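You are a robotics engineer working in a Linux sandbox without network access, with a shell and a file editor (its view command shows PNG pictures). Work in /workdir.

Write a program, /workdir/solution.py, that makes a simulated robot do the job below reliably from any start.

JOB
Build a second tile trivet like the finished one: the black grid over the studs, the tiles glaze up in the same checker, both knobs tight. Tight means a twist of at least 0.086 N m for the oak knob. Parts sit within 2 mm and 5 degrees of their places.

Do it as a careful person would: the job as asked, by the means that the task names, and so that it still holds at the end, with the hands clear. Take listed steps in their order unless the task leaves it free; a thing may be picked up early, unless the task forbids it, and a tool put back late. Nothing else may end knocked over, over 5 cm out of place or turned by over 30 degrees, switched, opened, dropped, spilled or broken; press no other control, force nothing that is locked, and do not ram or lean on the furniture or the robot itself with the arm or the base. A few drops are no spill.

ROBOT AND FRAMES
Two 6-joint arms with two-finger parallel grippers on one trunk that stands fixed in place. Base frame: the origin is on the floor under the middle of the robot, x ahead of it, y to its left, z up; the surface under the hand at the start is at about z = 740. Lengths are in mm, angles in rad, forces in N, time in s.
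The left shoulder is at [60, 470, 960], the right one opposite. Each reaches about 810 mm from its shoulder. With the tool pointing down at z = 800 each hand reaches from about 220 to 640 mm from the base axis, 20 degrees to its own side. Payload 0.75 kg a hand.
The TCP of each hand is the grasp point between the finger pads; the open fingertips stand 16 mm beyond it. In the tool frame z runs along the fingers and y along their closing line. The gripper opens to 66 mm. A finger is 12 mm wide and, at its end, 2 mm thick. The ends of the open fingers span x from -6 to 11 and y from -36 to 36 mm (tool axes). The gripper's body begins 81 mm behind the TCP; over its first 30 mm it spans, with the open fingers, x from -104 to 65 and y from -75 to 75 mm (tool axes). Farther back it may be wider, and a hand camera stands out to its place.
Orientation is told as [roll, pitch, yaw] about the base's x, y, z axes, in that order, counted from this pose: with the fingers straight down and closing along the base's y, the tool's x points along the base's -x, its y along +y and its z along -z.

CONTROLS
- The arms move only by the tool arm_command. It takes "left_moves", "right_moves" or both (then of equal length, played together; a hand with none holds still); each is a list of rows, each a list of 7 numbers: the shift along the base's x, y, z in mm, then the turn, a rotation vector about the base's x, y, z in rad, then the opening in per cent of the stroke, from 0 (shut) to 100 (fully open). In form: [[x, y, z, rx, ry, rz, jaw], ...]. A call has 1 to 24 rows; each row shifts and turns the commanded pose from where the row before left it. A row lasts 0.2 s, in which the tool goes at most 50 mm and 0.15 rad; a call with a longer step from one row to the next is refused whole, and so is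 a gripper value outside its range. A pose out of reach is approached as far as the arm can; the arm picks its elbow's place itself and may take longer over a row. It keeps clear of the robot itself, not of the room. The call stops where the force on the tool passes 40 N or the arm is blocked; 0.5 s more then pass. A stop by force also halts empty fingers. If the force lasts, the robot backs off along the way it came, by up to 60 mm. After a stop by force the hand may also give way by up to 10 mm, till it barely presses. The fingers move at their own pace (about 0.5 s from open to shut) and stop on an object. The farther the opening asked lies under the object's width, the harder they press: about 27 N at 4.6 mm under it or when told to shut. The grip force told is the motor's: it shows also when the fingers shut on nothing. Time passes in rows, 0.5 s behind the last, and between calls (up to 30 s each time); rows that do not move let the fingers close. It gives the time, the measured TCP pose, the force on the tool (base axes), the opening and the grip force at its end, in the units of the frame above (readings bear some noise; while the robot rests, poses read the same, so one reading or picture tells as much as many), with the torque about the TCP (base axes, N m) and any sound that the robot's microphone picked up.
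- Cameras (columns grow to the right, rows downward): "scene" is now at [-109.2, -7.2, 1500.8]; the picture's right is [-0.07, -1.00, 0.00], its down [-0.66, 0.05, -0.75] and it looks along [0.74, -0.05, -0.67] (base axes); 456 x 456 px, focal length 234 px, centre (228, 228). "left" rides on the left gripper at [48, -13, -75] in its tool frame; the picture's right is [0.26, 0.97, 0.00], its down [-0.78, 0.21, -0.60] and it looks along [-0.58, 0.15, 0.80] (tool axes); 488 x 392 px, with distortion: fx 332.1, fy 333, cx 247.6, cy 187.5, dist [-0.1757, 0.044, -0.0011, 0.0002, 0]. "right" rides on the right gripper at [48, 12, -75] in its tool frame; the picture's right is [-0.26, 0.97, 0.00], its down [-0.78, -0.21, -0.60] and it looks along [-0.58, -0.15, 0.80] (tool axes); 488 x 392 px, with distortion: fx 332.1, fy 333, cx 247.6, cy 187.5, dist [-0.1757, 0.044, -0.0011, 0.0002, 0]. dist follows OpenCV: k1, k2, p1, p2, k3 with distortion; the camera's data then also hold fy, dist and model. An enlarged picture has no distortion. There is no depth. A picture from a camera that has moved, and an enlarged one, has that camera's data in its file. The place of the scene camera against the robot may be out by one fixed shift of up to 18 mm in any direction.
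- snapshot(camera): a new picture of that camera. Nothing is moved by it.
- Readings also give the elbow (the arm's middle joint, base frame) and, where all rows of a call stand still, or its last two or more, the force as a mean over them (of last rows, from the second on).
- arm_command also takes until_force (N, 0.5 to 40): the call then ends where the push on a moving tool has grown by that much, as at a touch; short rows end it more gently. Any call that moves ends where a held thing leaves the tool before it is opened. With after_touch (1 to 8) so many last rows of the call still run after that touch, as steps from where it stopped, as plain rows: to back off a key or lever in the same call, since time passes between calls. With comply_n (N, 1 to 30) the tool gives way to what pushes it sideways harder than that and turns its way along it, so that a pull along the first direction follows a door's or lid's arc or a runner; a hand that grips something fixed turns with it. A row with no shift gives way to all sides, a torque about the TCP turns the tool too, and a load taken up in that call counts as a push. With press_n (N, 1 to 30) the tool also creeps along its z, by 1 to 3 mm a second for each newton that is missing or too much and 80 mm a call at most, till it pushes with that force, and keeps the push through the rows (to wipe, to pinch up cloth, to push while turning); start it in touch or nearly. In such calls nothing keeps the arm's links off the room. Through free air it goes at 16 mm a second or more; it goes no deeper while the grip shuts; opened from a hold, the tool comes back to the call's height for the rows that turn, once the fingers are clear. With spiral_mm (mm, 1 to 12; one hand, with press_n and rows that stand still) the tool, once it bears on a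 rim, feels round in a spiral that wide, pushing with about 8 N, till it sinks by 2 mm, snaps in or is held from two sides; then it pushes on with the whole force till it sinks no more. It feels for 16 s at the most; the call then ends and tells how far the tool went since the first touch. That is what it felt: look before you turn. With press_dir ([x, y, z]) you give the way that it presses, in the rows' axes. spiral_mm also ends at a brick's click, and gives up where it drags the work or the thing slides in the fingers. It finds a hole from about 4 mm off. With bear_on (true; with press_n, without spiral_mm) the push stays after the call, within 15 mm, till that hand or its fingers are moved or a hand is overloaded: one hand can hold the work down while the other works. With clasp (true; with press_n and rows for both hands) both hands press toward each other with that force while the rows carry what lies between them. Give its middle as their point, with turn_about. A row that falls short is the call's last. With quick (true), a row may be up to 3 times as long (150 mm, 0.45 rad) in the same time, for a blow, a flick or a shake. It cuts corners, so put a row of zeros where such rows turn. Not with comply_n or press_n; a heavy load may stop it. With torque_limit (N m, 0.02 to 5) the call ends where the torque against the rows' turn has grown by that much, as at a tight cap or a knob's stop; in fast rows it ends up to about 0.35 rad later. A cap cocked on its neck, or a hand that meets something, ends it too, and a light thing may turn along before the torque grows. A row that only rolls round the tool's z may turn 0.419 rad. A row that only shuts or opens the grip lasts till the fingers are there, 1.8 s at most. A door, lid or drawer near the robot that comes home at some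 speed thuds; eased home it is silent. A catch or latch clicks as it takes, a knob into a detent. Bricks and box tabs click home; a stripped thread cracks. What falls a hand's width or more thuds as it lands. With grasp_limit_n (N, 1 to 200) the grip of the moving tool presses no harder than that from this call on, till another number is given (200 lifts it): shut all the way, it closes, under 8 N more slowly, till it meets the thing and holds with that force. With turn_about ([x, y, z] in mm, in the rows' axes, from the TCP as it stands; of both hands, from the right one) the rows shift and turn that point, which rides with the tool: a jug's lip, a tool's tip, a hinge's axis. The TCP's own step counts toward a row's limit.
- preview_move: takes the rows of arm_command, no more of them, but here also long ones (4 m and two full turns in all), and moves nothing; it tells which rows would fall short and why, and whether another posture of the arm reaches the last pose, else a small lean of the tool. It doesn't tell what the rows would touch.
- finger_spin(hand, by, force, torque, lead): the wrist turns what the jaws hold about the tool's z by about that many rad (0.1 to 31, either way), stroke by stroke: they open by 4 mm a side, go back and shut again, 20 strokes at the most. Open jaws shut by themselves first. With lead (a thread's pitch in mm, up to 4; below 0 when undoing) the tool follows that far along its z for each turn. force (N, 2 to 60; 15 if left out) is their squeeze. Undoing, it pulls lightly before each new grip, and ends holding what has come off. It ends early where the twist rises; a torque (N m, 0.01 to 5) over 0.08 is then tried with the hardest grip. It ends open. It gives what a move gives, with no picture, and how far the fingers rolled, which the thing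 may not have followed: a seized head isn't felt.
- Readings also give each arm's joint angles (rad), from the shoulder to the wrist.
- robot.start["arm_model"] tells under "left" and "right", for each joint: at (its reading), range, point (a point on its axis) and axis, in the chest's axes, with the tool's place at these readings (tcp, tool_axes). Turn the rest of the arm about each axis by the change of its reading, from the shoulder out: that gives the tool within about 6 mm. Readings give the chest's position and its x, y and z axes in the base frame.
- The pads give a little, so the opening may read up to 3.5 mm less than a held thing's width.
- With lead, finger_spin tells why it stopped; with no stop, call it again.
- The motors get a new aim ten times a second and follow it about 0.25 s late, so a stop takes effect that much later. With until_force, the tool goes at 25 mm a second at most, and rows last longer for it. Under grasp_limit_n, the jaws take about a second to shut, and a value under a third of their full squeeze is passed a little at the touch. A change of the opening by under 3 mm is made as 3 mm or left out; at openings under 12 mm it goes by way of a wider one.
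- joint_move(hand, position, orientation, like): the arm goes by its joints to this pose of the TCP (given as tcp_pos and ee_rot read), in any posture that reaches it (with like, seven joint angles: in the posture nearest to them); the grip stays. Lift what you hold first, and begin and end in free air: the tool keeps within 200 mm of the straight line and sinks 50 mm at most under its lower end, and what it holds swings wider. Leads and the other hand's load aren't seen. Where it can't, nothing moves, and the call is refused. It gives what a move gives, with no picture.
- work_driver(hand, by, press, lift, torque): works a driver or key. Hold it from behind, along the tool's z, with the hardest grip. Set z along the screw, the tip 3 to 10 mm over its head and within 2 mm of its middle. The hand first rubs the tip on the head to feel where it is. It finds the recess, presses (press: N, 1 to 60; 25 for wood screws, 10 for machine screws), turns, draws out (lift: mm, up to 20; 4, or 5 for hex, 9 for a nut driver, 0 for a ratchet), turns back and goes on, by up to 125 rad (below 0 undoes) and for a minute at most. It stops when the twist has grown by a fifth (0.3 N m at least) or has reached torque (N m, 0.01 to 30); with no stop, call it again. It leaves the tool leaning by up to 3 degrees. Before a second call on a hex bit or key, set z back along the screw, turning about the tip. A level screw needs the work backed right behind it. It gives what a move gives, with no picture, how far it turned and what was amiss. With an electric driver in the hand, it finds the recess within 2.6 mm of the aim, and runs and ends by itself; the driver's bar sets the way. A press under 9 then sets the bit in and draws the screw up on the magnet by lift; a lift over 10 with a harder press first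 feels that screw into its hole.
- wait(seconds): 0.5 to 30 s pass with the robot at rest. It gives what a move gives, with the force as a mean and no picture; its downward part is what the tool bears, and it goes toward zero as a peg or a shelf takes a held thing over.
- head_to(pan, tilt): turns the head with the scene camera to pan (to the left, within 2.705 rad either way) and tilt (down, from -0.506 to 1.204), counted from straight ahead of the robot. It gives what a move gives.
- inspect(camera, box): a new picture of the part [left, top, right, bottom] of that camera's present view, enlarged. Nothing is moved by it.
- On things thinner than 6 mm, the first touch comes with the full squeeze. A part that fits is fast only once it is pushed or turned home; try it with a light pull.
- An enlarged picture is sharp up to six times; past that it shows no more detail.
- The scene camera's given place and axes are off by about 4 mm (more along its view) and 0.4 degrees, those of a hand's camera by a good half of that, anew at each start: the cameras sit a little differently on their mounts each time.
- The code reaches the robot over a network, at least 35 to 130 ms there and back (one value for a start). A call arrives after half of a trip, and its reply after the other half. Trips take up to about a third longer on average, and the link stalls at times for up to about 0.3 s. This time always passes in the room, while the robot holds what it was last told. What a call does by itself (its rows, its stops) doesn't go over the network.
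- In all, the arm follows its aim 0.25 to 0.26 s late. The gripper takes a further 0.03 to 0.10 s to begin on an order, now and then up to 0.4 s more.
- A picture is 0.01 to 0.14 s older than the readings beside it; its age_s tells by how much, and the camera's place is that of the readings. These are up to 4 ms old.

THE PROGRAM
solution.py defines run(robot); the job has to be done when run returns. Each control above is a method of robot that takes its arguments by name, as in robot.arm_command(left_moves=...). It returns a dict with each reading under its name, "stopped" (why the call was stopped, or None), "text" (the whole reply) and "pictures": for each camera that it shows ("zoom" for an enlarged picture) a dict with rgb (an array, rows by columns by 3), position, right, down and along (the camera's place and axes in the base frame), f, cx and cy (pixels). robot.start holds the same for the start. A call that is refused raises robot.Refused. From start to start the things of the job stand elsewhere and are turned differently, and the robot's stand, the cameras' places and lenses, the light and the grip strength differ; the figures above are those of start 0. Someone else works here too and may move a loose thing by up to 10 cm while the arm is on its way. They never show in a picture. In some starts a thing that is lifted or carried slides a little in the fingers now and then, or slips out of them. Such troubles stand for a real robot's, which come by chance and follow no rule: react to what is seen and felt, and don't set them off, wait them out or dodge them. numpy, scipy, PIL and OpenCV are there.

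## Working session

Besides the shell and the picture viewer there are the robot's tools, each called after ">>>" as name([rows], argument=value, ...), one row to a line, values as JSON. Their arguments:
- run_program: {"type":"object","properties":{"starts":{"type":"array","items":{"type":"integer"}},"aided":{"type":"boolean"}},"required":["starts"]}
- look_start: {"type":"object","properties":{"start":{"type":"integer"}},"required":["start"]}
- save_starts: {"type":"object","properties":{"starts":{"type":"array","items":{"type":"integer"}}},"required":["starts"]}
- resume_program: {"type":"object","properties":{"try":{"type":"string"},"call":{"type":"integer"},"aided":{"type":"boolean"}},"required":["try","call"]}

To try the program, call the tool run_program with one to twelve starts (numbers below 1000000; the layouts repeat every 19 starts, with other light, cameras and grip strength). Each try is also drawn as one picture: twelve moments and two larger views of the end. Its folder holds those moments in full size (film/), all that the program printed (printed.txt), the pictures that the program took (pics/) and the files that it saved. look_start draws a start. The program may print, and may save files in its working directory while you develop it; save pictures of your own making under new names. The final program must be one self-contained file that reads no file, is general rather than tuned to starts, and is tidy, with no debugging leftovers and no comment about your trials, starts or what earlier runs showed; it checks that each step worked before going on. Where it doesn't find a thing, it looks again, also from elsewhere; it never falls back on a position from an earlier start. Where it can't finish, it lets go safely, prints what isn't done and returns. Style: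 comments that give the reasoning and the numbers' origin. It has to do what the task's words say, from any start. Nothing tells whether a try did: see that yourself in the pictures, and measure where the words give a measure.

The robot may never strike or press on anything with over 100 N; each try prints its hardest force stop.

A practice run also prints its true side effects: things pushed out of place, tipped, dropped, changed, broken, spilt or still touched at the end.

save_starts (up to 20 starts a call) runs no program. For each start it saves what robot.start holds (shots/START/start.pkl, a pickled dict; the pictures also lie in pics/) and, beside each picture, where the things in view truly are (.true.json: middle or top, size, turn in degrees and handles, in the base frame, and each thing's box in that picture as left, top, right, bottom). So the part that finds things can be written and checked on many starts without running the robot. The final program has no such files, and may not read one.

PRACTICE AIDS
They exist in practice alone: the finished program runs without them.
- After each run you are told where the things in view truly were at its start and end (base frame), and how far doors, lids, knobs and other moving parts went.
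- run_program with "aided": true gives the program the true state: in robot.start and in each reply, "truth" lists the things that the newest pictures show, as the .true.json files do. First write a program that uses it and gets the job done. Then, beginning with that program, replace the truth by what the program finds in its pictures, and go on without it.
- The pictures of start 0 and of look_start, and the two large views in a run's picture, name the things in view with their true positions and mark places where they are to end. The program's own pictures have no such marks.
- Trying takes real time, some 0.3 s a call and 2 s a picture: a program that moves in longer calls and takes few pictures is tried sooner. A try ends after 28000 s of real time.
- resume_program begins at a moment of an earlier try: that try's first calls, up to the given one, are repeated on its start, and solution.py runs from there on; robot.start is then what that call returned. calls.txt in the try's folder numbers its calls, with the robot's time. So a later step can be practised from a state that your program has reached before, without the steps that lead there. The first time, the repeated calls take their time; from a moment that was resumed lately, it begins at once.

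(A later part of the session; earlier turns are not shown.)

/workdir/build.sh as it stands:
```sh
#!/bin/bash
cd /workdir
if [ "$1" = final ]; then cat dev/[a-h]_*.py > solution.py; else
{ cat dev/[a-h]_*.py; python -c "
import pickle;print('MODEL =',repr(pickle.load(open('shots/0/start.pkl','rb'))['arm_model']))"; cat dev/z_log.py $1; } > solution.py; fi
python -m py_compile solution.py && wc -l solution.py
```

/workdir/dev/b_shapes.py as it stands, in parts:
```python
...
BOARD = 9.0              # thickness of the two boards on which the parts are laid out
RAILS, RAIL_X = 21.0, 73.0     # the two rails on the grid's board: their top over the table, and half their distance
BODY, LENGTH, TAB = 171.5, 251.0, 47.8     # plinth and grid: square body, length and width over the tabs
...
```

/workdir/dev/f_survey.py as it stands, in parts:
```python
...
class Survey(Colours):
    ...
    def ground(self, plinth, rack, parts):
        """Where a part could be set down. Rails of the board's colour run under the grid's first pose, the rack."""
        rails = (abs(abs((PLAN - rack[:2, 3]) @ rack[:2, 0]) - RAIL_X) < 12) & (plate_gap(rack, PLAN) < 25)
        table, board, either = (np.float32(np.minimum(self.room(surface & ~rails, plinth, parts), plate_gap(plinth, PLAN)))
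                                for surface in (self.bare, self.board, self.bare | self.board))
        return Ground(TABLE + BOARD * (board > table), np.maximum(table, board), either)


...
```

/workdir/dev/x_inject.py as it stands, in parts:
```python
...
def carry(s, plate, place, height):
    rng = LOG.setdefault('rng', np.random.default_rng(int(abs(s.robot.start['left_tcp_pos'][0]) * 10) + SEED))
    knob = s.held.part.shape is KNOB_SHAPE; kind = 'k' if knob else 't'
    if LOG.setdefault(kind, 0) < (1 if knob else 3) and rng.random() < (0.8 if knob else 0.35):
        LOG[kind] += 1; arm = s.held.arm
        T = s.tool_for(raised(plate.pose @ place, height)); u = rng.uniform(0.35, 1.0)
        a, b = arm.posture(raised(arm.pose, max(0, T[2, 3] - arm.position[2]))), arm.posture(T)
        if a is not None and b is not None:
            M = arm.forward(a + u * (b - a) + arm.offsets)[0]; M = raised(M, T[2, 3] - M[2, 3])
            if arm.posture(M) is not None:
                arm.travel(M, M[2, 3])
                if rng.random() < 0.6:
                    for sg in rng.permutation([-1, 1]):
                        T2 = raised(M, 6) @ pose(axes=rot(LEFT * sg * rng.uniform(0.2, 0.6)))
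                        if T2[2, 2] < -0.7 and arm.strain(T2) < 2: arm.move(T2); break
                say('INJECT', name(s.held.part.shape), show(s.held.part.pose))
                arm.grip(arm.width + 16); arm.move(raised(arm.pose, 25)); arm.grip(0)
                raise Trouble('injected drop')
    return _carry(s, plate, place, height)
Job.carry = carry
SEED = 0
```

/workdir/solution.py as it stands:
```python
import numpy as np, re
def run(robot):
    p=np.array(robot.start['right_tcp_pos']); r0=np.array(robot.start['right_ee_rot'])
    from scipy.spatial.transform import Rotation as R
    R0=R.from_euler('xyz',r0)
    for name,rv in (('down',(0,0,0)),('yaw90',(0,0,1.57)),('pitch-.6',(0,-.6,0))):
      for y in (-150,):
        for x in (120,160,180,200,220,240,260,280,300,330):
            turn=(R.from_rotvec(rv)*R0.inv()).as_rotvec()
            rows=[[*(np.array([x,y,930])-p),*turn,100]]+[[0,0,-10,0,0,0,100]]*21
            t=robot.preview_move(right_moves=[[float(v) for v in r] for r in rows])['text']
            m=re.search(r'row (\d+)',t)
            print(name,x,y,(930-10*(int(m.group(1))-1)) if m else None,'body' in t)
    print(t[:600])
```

View /tmp/m.png

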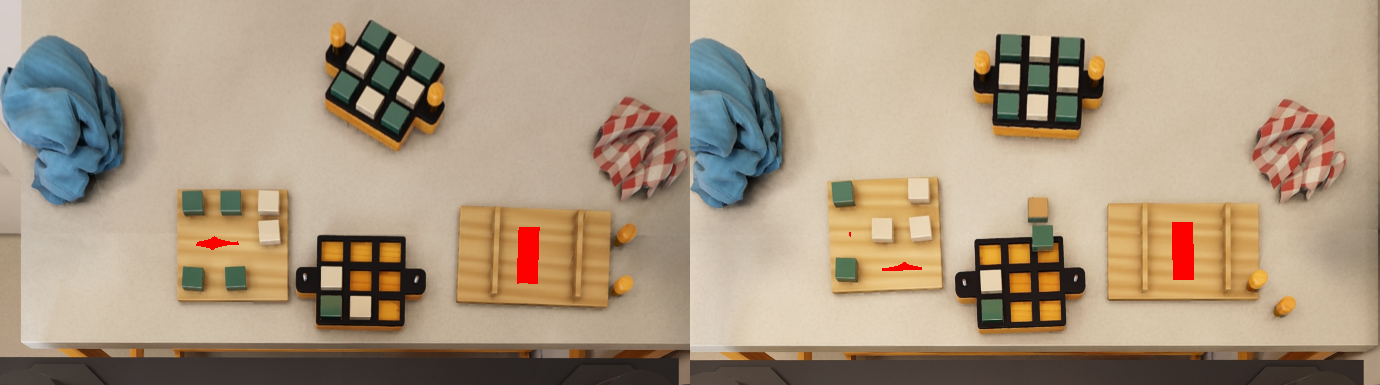

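```bash
cd /workdir; sed -i 's/RAILS, RAIL_X = 21.0, 73.0/RAILS, RAIL_X = 21.0, 80.0/' dev/b_shapes.py; sed -i 's/- RAIL_X) < 12)/- RAIL_X) < 15)/' dev/f_survey.py; sed -i 's/(1 if knob else 3)/(2 if knob else 3)/; s/0.8 if knob else 0.35/0.6 if knob else 0.35/; s/^SEED = 0/SEED = 1/' dev/x_inject.py; ./build.sh dev/x_inject.py; cat sm.py
```

```text
2276 solution.py
import sys,glob,re
for r in sys.argv[1:]:
  for d in sorted(glob.glob(f'runs/{r}_*'),key=lambda d:int(d.split('start')[-1])):
    try: L=open(d+'/log.txt').read().split('\n')
    except Exception as e: print(d,'no log'); continue
    print('==',d,L[-2].strip(), 'grid tries',sum('thread_grid:' in l for l in L),'knob tries',sum('thread_knob:' in l for l in L),'tiles',sum('set_tile' in l for l in L), 'stock',sum('take_stock:' in l for l in L))
    for l in L:
        if 'TROUBLE' in l or 'EXC' in l or ('>>' in l and 'torque' not in l and 'joint_move' not in l): print('   ',re.sub(r'\s+',' ',l)[:150])
```

>>> run_program(starts=[39,41,47,49,50,52,53,54], aided=true)

```text
start 39: the program ran to its end; ended at 1641 s after 889 calls; force stops 0; side effects: none; picture: runs/041_start39/film.png
truly, at the start (base frame, mm): bare oak plinth middle [480.0, 20.0, 758.0], turned -98.0 degrees; black tile grid middle [476.0, -300.0, 764.0], turned -89.0 degrees; green tile middle [426.0, 379.0, 756.0], turned -94.0 degrees; cream tile middle [426.0, 231.0, 756.0], turned -89.0 degrees; green tile middle [426.0, 305.0, 756.0], turned -87.0 degrees; cream tile middle [500.0, 231.0, 756.0], turned -86.0 degrees; green tile middle [500.0, 379.0, 756.0], turned -91.0 degrees; cream tile middle [500.0, 305.0, 756.0], turned -93.0 degrees; green tile middle [589.0, 306.0, 756.0], turned -7.0 degrees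; cream tile middle [574.0, 231.0, 756.0], turned -92.0 degrees; green tile middle [574.0, 379.0, 756.0], turned -88.0 degrees; oak knob middle [405.0, -433.0, 765.0], turned -89.0 degrees; oak knob middle [340.0, -455.0, 756.0], turned 175.0 degrees; tile board middle [500.0, 305.0, 744.0], turned -90.0 degrees; grid board middle [476.0, -300.0, 750.0], turned -89.0 degrees
truly, at the end (base frame, mm): bare oak plinth middle [409.0, -10.0, 758.0], turned -91.0 degrees; black tile grid middle [409.0, -10.0, 762.0], turned 89.0 degrees; green tile middle [352.0, -64.0, 766.0], turned 179.0 degrees; cream tile middle [410.0, 47.0, 766.0], turned 88.0 degrees; green tile middle [467.0, 45.0, 766.0], turned -1.0 degrees; cream tile middle [407.0, -66.0, 766.0], turned -1.0 degrees; green tile middle [354.0, 48.0, 766.0], turned 89.0 degrees; cream tile middle [353.0, -8.0, 766.0], turned -91.0 degrees; green tile middle [464.0, -67.0, 766.0], turned 89.0 degrees; cream tile middle [465.0, -11.0, 766.0], turned -92.0 degrees; green tile middle [410.0, -10.0, 766.0], turned -91.0 degrees; oak knob middle [407.0, -117.0, 781.0], turned -73.0 degrees; oak knob middle [411.0, 97.0, 781.0], turned -31.0 degrees; grid board middle [476.0, -300.0, 750.0], turned -89.0 degrees; tile board middle [500.0, 305.0, 744.0], turned -90.0 degrees
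Starting over from a new look: injected drop
Starting over from a new look: injected drop
Starting over from a new look: injected drop
Starting over from a new look: a part is not where it was
Starting over from a new look: no tile for a free pocket is in view and in reach
Starting over from a new look: injected drop
Starting over from a new look: injected drop
 889  1635 cpu 278

start 41: the program ran to its end; ended at 1925 s after 1038 calls; force stops 0; side effects: none; picture: runs/041_start41/film.png
truly, at the start (base frame, mm): bare oak plinth middle [432.0, -78.0, 758.0], turned 135.0 degrees; black tile grid middle [419.0, -399.0, 764.0], turned -92.0 degrees; green tile middle [366.0, 272.0, 756.0], turned -94.0 degrees; cream tile middle [366.0, 124.0, 756.0], turned -89.0 degrees; green tile middle [366.0, 198.0, 756.0], turned -87.0 degrees; cream tile middle [440.0, 124.0, 756.0], turned -86.0 degrees; green tile middle [440.0, 272.0, 756.0], turned -91.0 degrees; cream tile middle [440.0, 198.0, 756.0], turned -93.0 degrees; green tile middle [514.0, 199.0, 756.0], turned -90.0 degrees; cream tile middle [514.0, 125.0, 756.0], turned -92.0 degrees; green tile middle [514.0, 273.0, 756.0], turned -88.0 degrees; oak knob middle [352.0, -564.0, 756.0], turned -106.0 degrees; oak knob middle [452.0, -570.0, 756.0], turned 17.0 degrees; tile board middle [440.0, 198.0, 744.0], turned -90.0 degrees; grid board middle [419.0, -399.0, 750.0], turned -92.0 degrees
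truly, at the end (base frame, mm): bare oak plinth middle [344.0, -53.0, 758.0], turned 91.0 degrees; black tile grid middle [345.0, -53.0, 762.0], turned 91.0 degrees; green tile middle [288.0, 2.0, 766.0], turned 91.0 degrees; cream tile middle [343.0, 4.0, 766.0], turned 1.0 degrees; green tile middle [290.0, -110.0, 766.0], turned 1.0 degrees; cream tile middle [401.0, -51.0, 766.0], turned -89.0 degrees; green tile middle [399.0, 5.0, 766.0], turned -89.0 degrees; cream tile middle [289.0, -54.0, 766.0], turned -179.0 degrees; green tile middle [402.0, -107.0, 766.0], turned 91.0 degrees; cream tile middle [346.0, -108.0, 766.0], turned -89.0 degrees; green tile middle [344.0, -53.0, 766.0], turned -89.0 degrees; oak knob middle [346.0, -160.0, 781.0], turned 83.0 degrees; oak knob middle [342.0, 54.0, 781.0], turned -157.0 degrees; grid board middle [419.0, -399.0, 750.0], turned -92.0 degrees
Starting over from a new look: injected drop
Starting over from a new look: injected drop
Starting over from a new look: injected drop
Starting over from a new look: the right arm stopped: stopped in row 5 (right hand): the held thing left the tool; the commanded pose is now the measured one
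Starting over from a new look: the fingers did not get hold of the part
Starting over from a new look: injected drop
Starting over from a new look: injected drop
1038  1917 cpu 272

start 47: the program ran to its end; ended at 2062 s after 803 calls; force stops 0; side effects: none; picture: runs/041_start47/film.png
truly, at the start (base frame, mm): bare oak plinth middle [484.0, 72.0, 758.0], turned -86.0 degrees; black tile grid middle [386.0, -225.0, 764.0], turned -89.0 degrees; green tile middle [386.0, 435.0, 756.0], turned -98.0 degrees; cream tile middle [375.0, 288.0, 756.0], turned -93.0 degrees; green tile middle [381.0, 362.0, 756.0], turned -91.0 degrees; cream tile middle [449.0, 282.0, 756.0], turned -90.0 degrees; green tile middle [460.0, 430.0, 756.0], turned -95.0 degrees; cream tile middle [455.0, 356.0, 756.0], turned -97.0 degrees; green tile middle [528.0, 350.0, 756.0], turned -94.0 degrees; cream tile middle [592.0, 299.0, 747.0], turned -98.0 degrees; green tile middle [534.0, 424.0, 756.0], turned -92.0 degrees; oak knob middle [316.0, -359.0, 765.0], turned -89.0 degrees; oak knob middle [444.0, -422.0, 756.0], turned -172.0 degrees; grid board middle [386.0, -225.0, 750.0], turned -89.0 degrees; tile board middle [455.0, 356.0, 744.0], turned -94.0 degrees
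truly, at the end (base frame, mm): bare oak plinth middle [364.0, 71.0, 758.0], turned -89.0 degrees; black tile grid middle [365.0, 71.0, 762.0], turned 91.0 degrees; green tile middle [422.0, 16.0, 766.0], turned 91.0 degrees; cream tile middle [421.0, 72.0, 766.0], turned -179.0 degrees; green tile middle [310.0, 14.0, 766.0], turned 1.0 degrees; cream tile middle [364.0, 127.0, 766.0], turned -89.0 degrees; green tile middle [365.0, 71.0, 766.0], turned 1.0 degrees; cream tile middle [309.0, 70.0, 766.0], turned -178.0 degrees; green tile middle [420.0, 129.0, 766.0], turned -89.0 degrees; cream tile middle [453.0, 356.0, 756.0], turned 90.0 degrees; green tile middle [307.0, 126.0, 766.0], turned -178.0 degrees; oak knob middle [316.0, -359.0, 765.0], turned -89.0 degrees; oak knob middle [444.0, -422.0, 756.0], turned -172.0 degrees; tile board middle [455.0, 356.0, 744.0], turned -94.0 degrees; grid board middle [386.0, -225.0, 750.0], turned -89.0 degrees
Starting over from a new look: injected drop
Starting over from a new look: injected drop
Starting over from a new look: injected drop
Starting over from a new look: no tile for a free pocket is in view and in reach
Starting over from a new look: the hand has come down on something
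Starting over from a new look: no tile for a free pocket is in view and in reach
Starting over from a new look: no tile for a free pocket is in view and in reach
Starting over from a new look: no tile for a free pocket is in view and in reach
Starting over from a new look: no tile for a free pocket is in view and in reach
Starting over from a new look: no tile for a free pocket is in view and in reach
Starting over from a new look: no tile for a free pocket is in view and in reach
Starting over from a new look: no tile for a free pocket is in view and in reach
Starting over from a new look: no tile for a free pocket is in view and in reach
Starting over from a new look: no tile for a free pocket is in view and in reach
Starting over from a new look: no tile for a free pocket is in view and in reach
Not done: 1 of the tiles not set, 2 of the knobs not tight
 803  2062 cpu 797

start 49: the program ran to its end; ended at 754 s after 466 calls; force stops 0; side effects: none; picture: runs/041_start49/film.png
truly, at the start (base frame, mm): bare oak plinth middle [450.0, 77.0, 758.0], turned -93.0 degrees; black tile grid middle [408.0, -225.0, 764.0], turned -95.0 degrees; green tile middle [399.0, 441.0, 756.0], turned -100.0 degrees; cream tile middle [384.0, 294.0, 756.0], turned -95.0 degrees; green tile middle [391.0, 368.0, 756.0], turned -93.0 degrees; cream tile middle [458.0, 287.0, 756.0], turned -92.0 degrees; green tile middle [472.0, 434.0, 756.0], turned -97.0 degrees; cream tile middle [465.0, 360.0, 756.0], turned -99.0 degrees; green tile middle [539.0, 353.0, 756.0], turned -96.0 degrees; cream tile middle [531.0, 279.0, 756.0], turned -98.0 degrees; green tile middle [546.0, 427.0, 756.0], turned -94.0 degrees; oak knob middle [324.0, -351.0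, 765.0], turned -95.0 degrees; oak knob middle [473.0, -412.0, 756.0], turned 170.0 degrees; grid board middle [408.0, -225.0, 750.0], turned -95.0 degrees; tile board middle [465.0, 360.0, 744.0], turned -96.0 degrees
truly, at the end (base frame, mm): bare oak plinth middle [355.0, -1.0, 758.0], turned -96.0 degrees; black tile grid middle [364.0, -1.0, 777.0], turned 89.0 degrees; green tile middle [297.0, -53.0, 766.0], turned 176.0 degrees; cream tile middle [311.0, -3.0, 766.0], turned 91.0 degrees; green tile middle [374.0, 46.0, 786.0], turned -173.0 degrees; cream tile middle [365.0, 55.0, 766.0], turned 1.0 degrees; green tile middle [309.0, 55.0, 766.0], turned 179.0 degrees; cream tile middle [411.0, -3.0, 766.0], turned 86.0 degrees; green tile middle [356.0, 0.0, 766.0], turned 176.0 degrees; cream tile middle [363.0, -58.0, 781.0], turned 180.0 degrees; green tile middle [414.0, 54.0, 766.0], turned -93.0 degrees; oak knob middle [337.0, -409.0, 765.0], turned -90.0 degrees; oak knob middle [475.0, -435.0, 756.0], turned 158.0 degrees; tile board middle [465.0, 360.0, 744.0], turned -96.0 degrees; grid board middle [410.0, -277.0, 750.0], turned -90.0 degrees
Starting over from a new look: injected drop
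Starting over from a new look: injected drop
Starting over from a new look: the plinth or the grid is not where it was
Starting over from a new look: the grid does not lie flat round the tiles
Starting over from a new look: the grid does not lie flat round the tiles
Starting over from a new look: the grid does not lie flat round the tiles
Starting over from a new look: the grid does not lie flat round the tiles
Starting over from a new look: the grid does not lie flat round the tiles
Starting over from a new look: the grid does not lie flat round the tiles
Starting over from a new look: the grid does not lie flat round the tiles
Starting over from a new look: the grid does not lie flat round the tiles
Starting over from a new look: the grid does not lie flat round the tiles
Starting over from a new look: the grid does not lie flat round the tiles
Starting over from a new look: the grid does not lie flat round the tiles
Starting over from a new look: the grid does not lie flat round the tiles
Not done: the grid is not over the studs, 1 of the tiles not set, 2 of the knobs not tight
 466   680 cpu 194

start 50: the program ran to its end; ended at 1639 s after 874 calls; force stops 0; side effects: none; picture: runs/041_start50/film.png
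truly, at the start (base frame, mm): bare oak plinth middle [488.0, 83.0, 758.0], turned -13.0 degrees; black tile grid middle [446.0, -226.0, 764.0], turned -94.0 degrees; green tile middle [429.0, 437.0, 756.0], turned -99.0 degrees; cream tile middle [415.0, 290.0, 756.0], turned -94.0 degrees; green tile middle [422.0, 363.0, 756.0], turned -92.0 degrees; cream tile middle [489.0, 283.0, 756.0], turned -91.0 degrees; green tile middle [502.0, 430.0, 756.0], turned -96.0 degrees; cream tile middle [496.0, 357.0, 756.0], turned -98.0 degrees; green tile middle [569.0, 350.0, 756.0], turned -95.0 degrees; cream tile middle [563.0, 276.0, 756.0], turned -97.0 degrees; green tile middle [576.0, 424.0, 756.0], turned -93.0 degrees; oak knob middle [363.0, -352.0, 765.0], turned -94.0 degrees; oak knob middle [407.0, -424.0, 756.0], turned 93.0 degrees; tile board middle [496.0, 357.0, 744.0], turned -95.0 degrees; grid board middle [446.0, -226.0, 750.0], turned -94.0 degrees; finished tile trivet middle [786.0, 185.0, 769.0], turned -62.0 degrees
truly, at the end (base frame, mm): bare oak plinth middle [399.0, 64.0, 758.0], turned -88.0 degrees; black tile grid middle [399.0, 64.0, 762.0], turned 92.0 degrees; green tile middle [453.0, 123.0, 766.0], turned 93.0 degrees; cream tile middle [397.0, 120.0, 766.0], turned 2.0 degrees; green tile middle [399.0, 64.0, 766.0], turned 2.0 degrees; cream tile middle [455.0, 66.0, 766.0], turned 93.0 degrees; green tile middle [341.0, 118.0, 766.0], turned -178.0 degrees; cream tile middle [343.0, 62.0, 766.0], turned 92.0 degrees; green tile middle [345.0, 6.0, 766.0], turned 92.0 degrees; cream tile middle [401.0, 8.0, 766.0], turned -88.0 degrees; green tile middle [457.0, 10.0, 766.0], turned -88.0 degrees; oak knob middle [395.0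, 171.0, 781.0], turned -56.0 degrees; oak knob middle [403.0, -42.0, 781.0], turned -147.0 degrees; tile board middle [496.0, 357.0, 744.0], turned -95.0 degrees; grid board middle [446.0, -226.0, 750.0], turned -94.0 degrees
Starting over from a new look: injected drop
Starting over from a new look: injected drop
Starting over from a new look: injected drop
Starting over from a new look: a tile does not lie flat in its pocket
Starting over from a new look: injected drop
Starting over from a new look: injected drop
 874  1630 cpu 235

start 52: the program ran to its end; ended at 1759 s after 991 calls; force stops 0; side effects: none; picture: runs/041_start52/film.png
truly, at the start (base frame, mm): bare oak plinth middle [438.0, 15.0, 758.0], turned 11.0 degrees; black tile grid middle [415.0, -290.0, 764.0], turned -90.0 degrees; green tile middle [384.0, 396.0, 756.0], turned -103.0 degrees; cream tile middle [362.0, 249.0, 756.0], turned -98.0 degrees; green tile middle [373.0, 322.0, 756.0], turned -96.0 degrees; cream tile middle [435.0, 238.0, 756.0], turned -95.0 degrees; green tile middle [457.0, 384.0, 756.0], turned -100.0 degrees; cream tile middle [446.0, 311.0, 756.0], turned -102.0 degrees; green tile middle [519.0, 300.0, 756.0], turned -99.0 degrees; cream tile middle [554.0, 228.0, 754.0], turned 141.0 degrees; green tile middle [530.0, 373.0, 756.0], turned -97.0 degrees; oak knob middle [298.0, -409.0, 756.0], turned 89.0 degrees; oak knob middle [441.0, -461.0, 756.0], turned -152.0 degrees; tile board middle [446.0, 311.0, 744.0], turned -99.0 degrees; grid board middle [415.0, -290.0, 750.0], turned -90.0 degrees; blue t-shirt middle [647.0, 605.0, 784.0], its own corners (two of the hem, then the upper outer ends) [[759.0, 608.0, 743.0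], [645.0, 605.0, 741.0], [747.0, 676.0, 741.0], [723.0, 545.0, 741.0]], the middle of its top edge [524.0, 636.0, 743.0], 12% lying open
truly, at the end (base frame, mm): bare oak plinth middle [353.0, -12.0, 758.0], turned 89.0 degrees; black tile grid middle [353.0, -12.0, 762.0], turned 89.0 degrees; green tile middle [408.0, -70.0, 766.0], turned 179.0 degrees; cream tile middle [298.0, -10.0, 766.0], turned 178.0 degrees; green tile middle [296.0, -67.0, 766.0], turned 89.0 degrees; cream tile middle [409.0, -13.0, 766.0], turned -91.0 degrees; green tile middle [411.0, 43.0, 766.0], turned -1.0 degrees; cream tile middle [354.0, 44.0, 766.0], turned 179.0 degrees; green tile middle [354.0, -12.0, 766.0], turned -91.0 degrees; cream tile middle [352.0, -68.0, 766.0], turned 89.0 degrees; green tile middle [298.0, 45.0, 766.0], turned 179.0 degrees; oak knob middle [355.0, 95.0, 781.0], turned -35.0 degrees; oak knob middle [351.0, -119.0, 781.0], turned -147.0 degrees; grid board middle [415.0, -290.0, 750.0], turned -90.0 degrees; tile board middle [446.0, 311.0, 744.0], turned -99.0 degrees
Starting over from a new look: injected drop
Starting over from a new look: injected drop
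Starting over from a new look: injected drop
Starting over from a new look: injected drop
Starting over from a new look: injected drop
Starting over from a new look: a knob is not to be seen
Starting over from a new look: a knob is not to be seen
 991  1755 cpu 212

start 53: the program ran to its end; ended at 2084 s after 860 calls; force stops 0; side effects: none; picture: runs/041_start53/film.png
truly, at the start (base frame, mm): bare oak plinth middle [472.0, 25.0, 758.0], turned 0.0 degrees; black tile grid middle [483.0, -294.0, 764.0], turned -102.0 degrees; green tile middle [426.0, 329.0, 756.0], turned -94.0 degrees; cream tile middle [426.0, 181.0, 756.0], turned -89.0 degrees; green tile middle [426.0, 255.0, 756.0], turned -87.0 degrees; cream tile middle [500.0, 181.0, 756.0], turned -86.0 degrees; green tile middle [500.0, 329.0, 756.0], turned -91.0 degrees; cream tile middle [500.0, 255.0, 756.0], turned -93.0 degrees; green tile middle [574.0, 255.0, 756.0], turned -90.0 degrees; cream tile middle [574.0, 181.0, 756.0], turned -92.0 degrees; green tile middle [589.0, 325.0, 756.0], turned 38.0 degrees; oak knob middle [369.0, -524.0, 756.0], turned 155.0 degrees; oak knob middle [526.0, -439.0, 765.0], turned -102.0 degrees; tile board middle [500.0, 255.0, 744.0], turned -90.0 degrees; grid board middle [483.0, -294.0, 750.0], turned -102.0 degrees
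truly, at the end (base frame, mm): bare oak plinth middle [410.0, -2.0, 758.0], turned 88.0 degrees; black tile grid middle [410.0, -3.0, 762.0], turned 88.0 degrees; green tile middle [355.0, 56.0, 766.0], turned -2.0 degrees; cream tile middle [354.0, 0.0, 766.0], turned 88.0 degrees; green tile middle [467.0, 51.0, 766.0], turned 88.0 degrees; cream tile middle [411.0, 54.0, 766.0], turned 178.0 degrees; green tile middle [476.0, 196.0, 756.0], turned 127.0 degrees; cream tile middle [466.0, -5.0, 766.0], turned -2.0 degrees; green tile middle [352.0, -57.0, 766.0], turned -92.0 degrees; cream tile middle [408.0, -59.0, 766.0], turned 178.0 degrees; green tile middle [410.0, -3.0, 766.0], turned -2.0 degrees; oak knob middle [369.0, -524.0, 756.0], turned 155.0 degrees; oak knob middle [526.0, -439.0, 765.0], turned -102.0 degrees; grid board middle [483.0, -295.0, 750.0], turned -102.0 degrees; tile board middle [500.0, 255.0, 744.0], turned -90.0 degrees
Starting over from a new look: injected drop
Starting over from a new look: injected drop
Starting over from a new look: injected drop
Starting over from a new look: a tile does not lie flat in its pocket
Starting over from a new look: no tile for a free pocket is in view and in reach
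Starting over from a new look: no tile for a free pocket is in view and in reach
Starting over from a new look: no tile for a free pocket is in view and in reach
Starting over from a new look: no tile for a free pocket is in view and in reach
Starting over from a new look: no tile for a free pocket is in view and in reach
Starting over from a new look: no tile for a free pocket is in view and in reach
Starting over from a new look: no tile for a free pocket is in view and in reach
Starting over from a new look: no tile for a free pocket is in view and in reach
Starting over from a new look: the fingers did not get hold of the part
Starting over from a new look: no tile for a free pocket is in view and in reach
Starting over from a new look: no tile for a free pocket is in view and in reach
Starting over from a new look: no tile for a free pocket is in view and in reach
Not done: 1 of the tiles not set, 2 of the knobs not tight
 860  2084 cpu 758

start 54: the program ran to its end; ended at 1458 s after 858 calls; force stops 0; side effects: none; picture: runs/041_start54/film.png
truly, at the start (base frame, mm): bare oak plinth middle [437.0, 62.0, 758.0], turned -15.0 degrees; black tile grid middle [419.0, -247.0, 764.0], turned -79.0 degrees; green tile middle [386.0, 420.0, 756.0], turned -95.0 degrees; cream tile middle [357.0, 277.0, 756.0], turned 165.0 degrees; green tile middle [372.0, 353.0, 756.0], turned 22.0 degrees; cream tile middle [457.0, 270.0, 756.0], turned -87.0 degrees; green tile middle [460.0, 418.0, 756.0], turned -92.0 degrees; cream tile middle [458.0, 344.0, 756.0], turned -94.0 degrees; green tile middle [538.0, 349.0, 756.0], turned 130.0 degrees; cream tile middle [531.0, 269.0, 756.0], turned -93.0 degrees; green tile middle [534.0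, 417.0, 756.0], turned -89.0 degrees; oak knob middle [373.0, -391.0, 765.0], turned -79.0 degrees; oak knob middle [497.0, -403.0, 756.0], turned -157.0 degrees; tile board middle [458.0, 344.0, 744.0], turned -91.0 degrees; grid board middle [419.0, -247.0, 750.0], turned -79.0 degrees; blue t-shirt middle [647.0, 655.0, 784.0], its own corners (two of the hem, then the upper outer ends) [[759.0, 658.0, 743.0], [645.0, 655.0, 741.0], [747.0, 726.0, 741.0], [723.0, 595.0, 741.0]], the middle of its top edge [524.0, 686.0, 743.0], 12% lying open
truly, at the end (base frame, mm): bare oak plinth middle [347.0, 36.0, 758.0], turned -89.0 degrees; black tile grid middle [348.0, 36.0, 762.0], turned 91.0 degrees; green tile middle [405.0, -19.0, 766.0], turned -89.0 degrees; cream tile middle [404.0, 36.0, 766.0], turned 1.0 degrees; green tile middle [348.0, 35.0, 766.0], turned -89.0 degrees; cream tile middle [292.0, 35.0, 766.0], turned 91.0 degrees; green tile middle [291.0, 90.0, 766.0], turned -179.0 degrees; cream tile middle [347.0, 91.0, 766.0], turned -179.0 degrees; green tile middle [403.0, 93.0, 766.0], turned 91.0 degrees; cream tile middle [349.0, -20.0, 766.0], turned -179.0 degrees; green tile middle [293.0, -21.0, 766.0], turned 1.0 degrees; oak knob middle [349.0, -71.0, 781.0], turned -6.0 degrees; oak knob middle [345.0, 143.0, 781.0], turned -67.0 degrees; tile board middle [458.0, 344.0, 744.0], turned -91.0 degrees; grid board middle [419.0, -247.0, 750.0], turned -79.0 degrees
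Starting over from a new look: injected drop
Starting over from a new look: injected drop
Starting over from a new look: injected drop
Starting over from a new look: injected drop
Starting over from a new look: injected drop
 858  1455 cpu 142
```

```bash
cd /workdir; ls; wc -l dev/*.py; cat fn.sh; cat build.sh; ls runs | tail -12
```

```text
__pycache__
build.sh
ck.py
dev
dev_bak_0430
dev_bak_1310
dump.py
ed.py
fn.sh
grips.py
lib.py
lowest.py
m1.py
m10.py
m11.py
m2.py
m3.py
m4.py
m5.py
m6.py
m7.py
m8.py
m9.py
mont.py
mosaics.pkl
pics
reach.py
rp.py
runs
shots
sl.py
sm.py
solution.py
start0
t1.py
t10.py
t11.py
t12.py
t13.py
t2.py
t20.py
t21.py
t22.py
t23.py
t3.py
t4.py
t5.py
t6.py
t7.py
t8.py
t9.py
tools_list.py
v
x1.py
x2.py
x3.py
x4.py
x5.py
xs.py
   100 dev/a_geom.py
   171 dev/b_shapes.py
    33 dev/base.py
   220 dev/c_view.py
   100 dev/d_belief.py
    20 dev/e1.py
    22 dev/e2.py
    30 dev/e3.py
    34 dev/e4.py
    81 dev/e5.py
   288 dev/e_arm.py
   284 dev/f_survey.py
   165 dev/g_grasp.py
   785 dev/h_job.py
    24 dev/kin.py
    63 dev/vis0.py
    32 dev/x_drop.py
    12 dev/x_grid.py
    24 dev/x_inject.py
    11 dev/x_knob.py
    12 dev/x_look.py
     1 dev/x_ref.py
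    28 dev/x_slide.py
    14 dev/x_tile.py
     3 dev/x_true.py
   138 dev/z_log.py
  2695 total
show () 
{ 
    awk -v a=$2 -v b=$3 '$1>=a && $1<=b' runs/$1/log.txt | sed 's/  */ /g' | cut -c1-${4:-130}
}
#!/bin/bash
cd /workdir
if [ "$1" = final ]; then cat dev/[a-h]_*.py > solution.py; else
{ cat dev/[a-h]_*.py; python -c "
import pickle;print('MODEL =',repr(pickle.load(open('shots/0/start.pkl','rb'))['arm_model']))"; cat dev/z_log.py $1; } > solution.py; fi
python -m py_compile solution.py && wc -l solution.py
038_start45
038_start46
039_start42
040_start42
041_start39
041_start41
041_start47
041_start49
041_start50
041_start52
041_start53
041_start54
```

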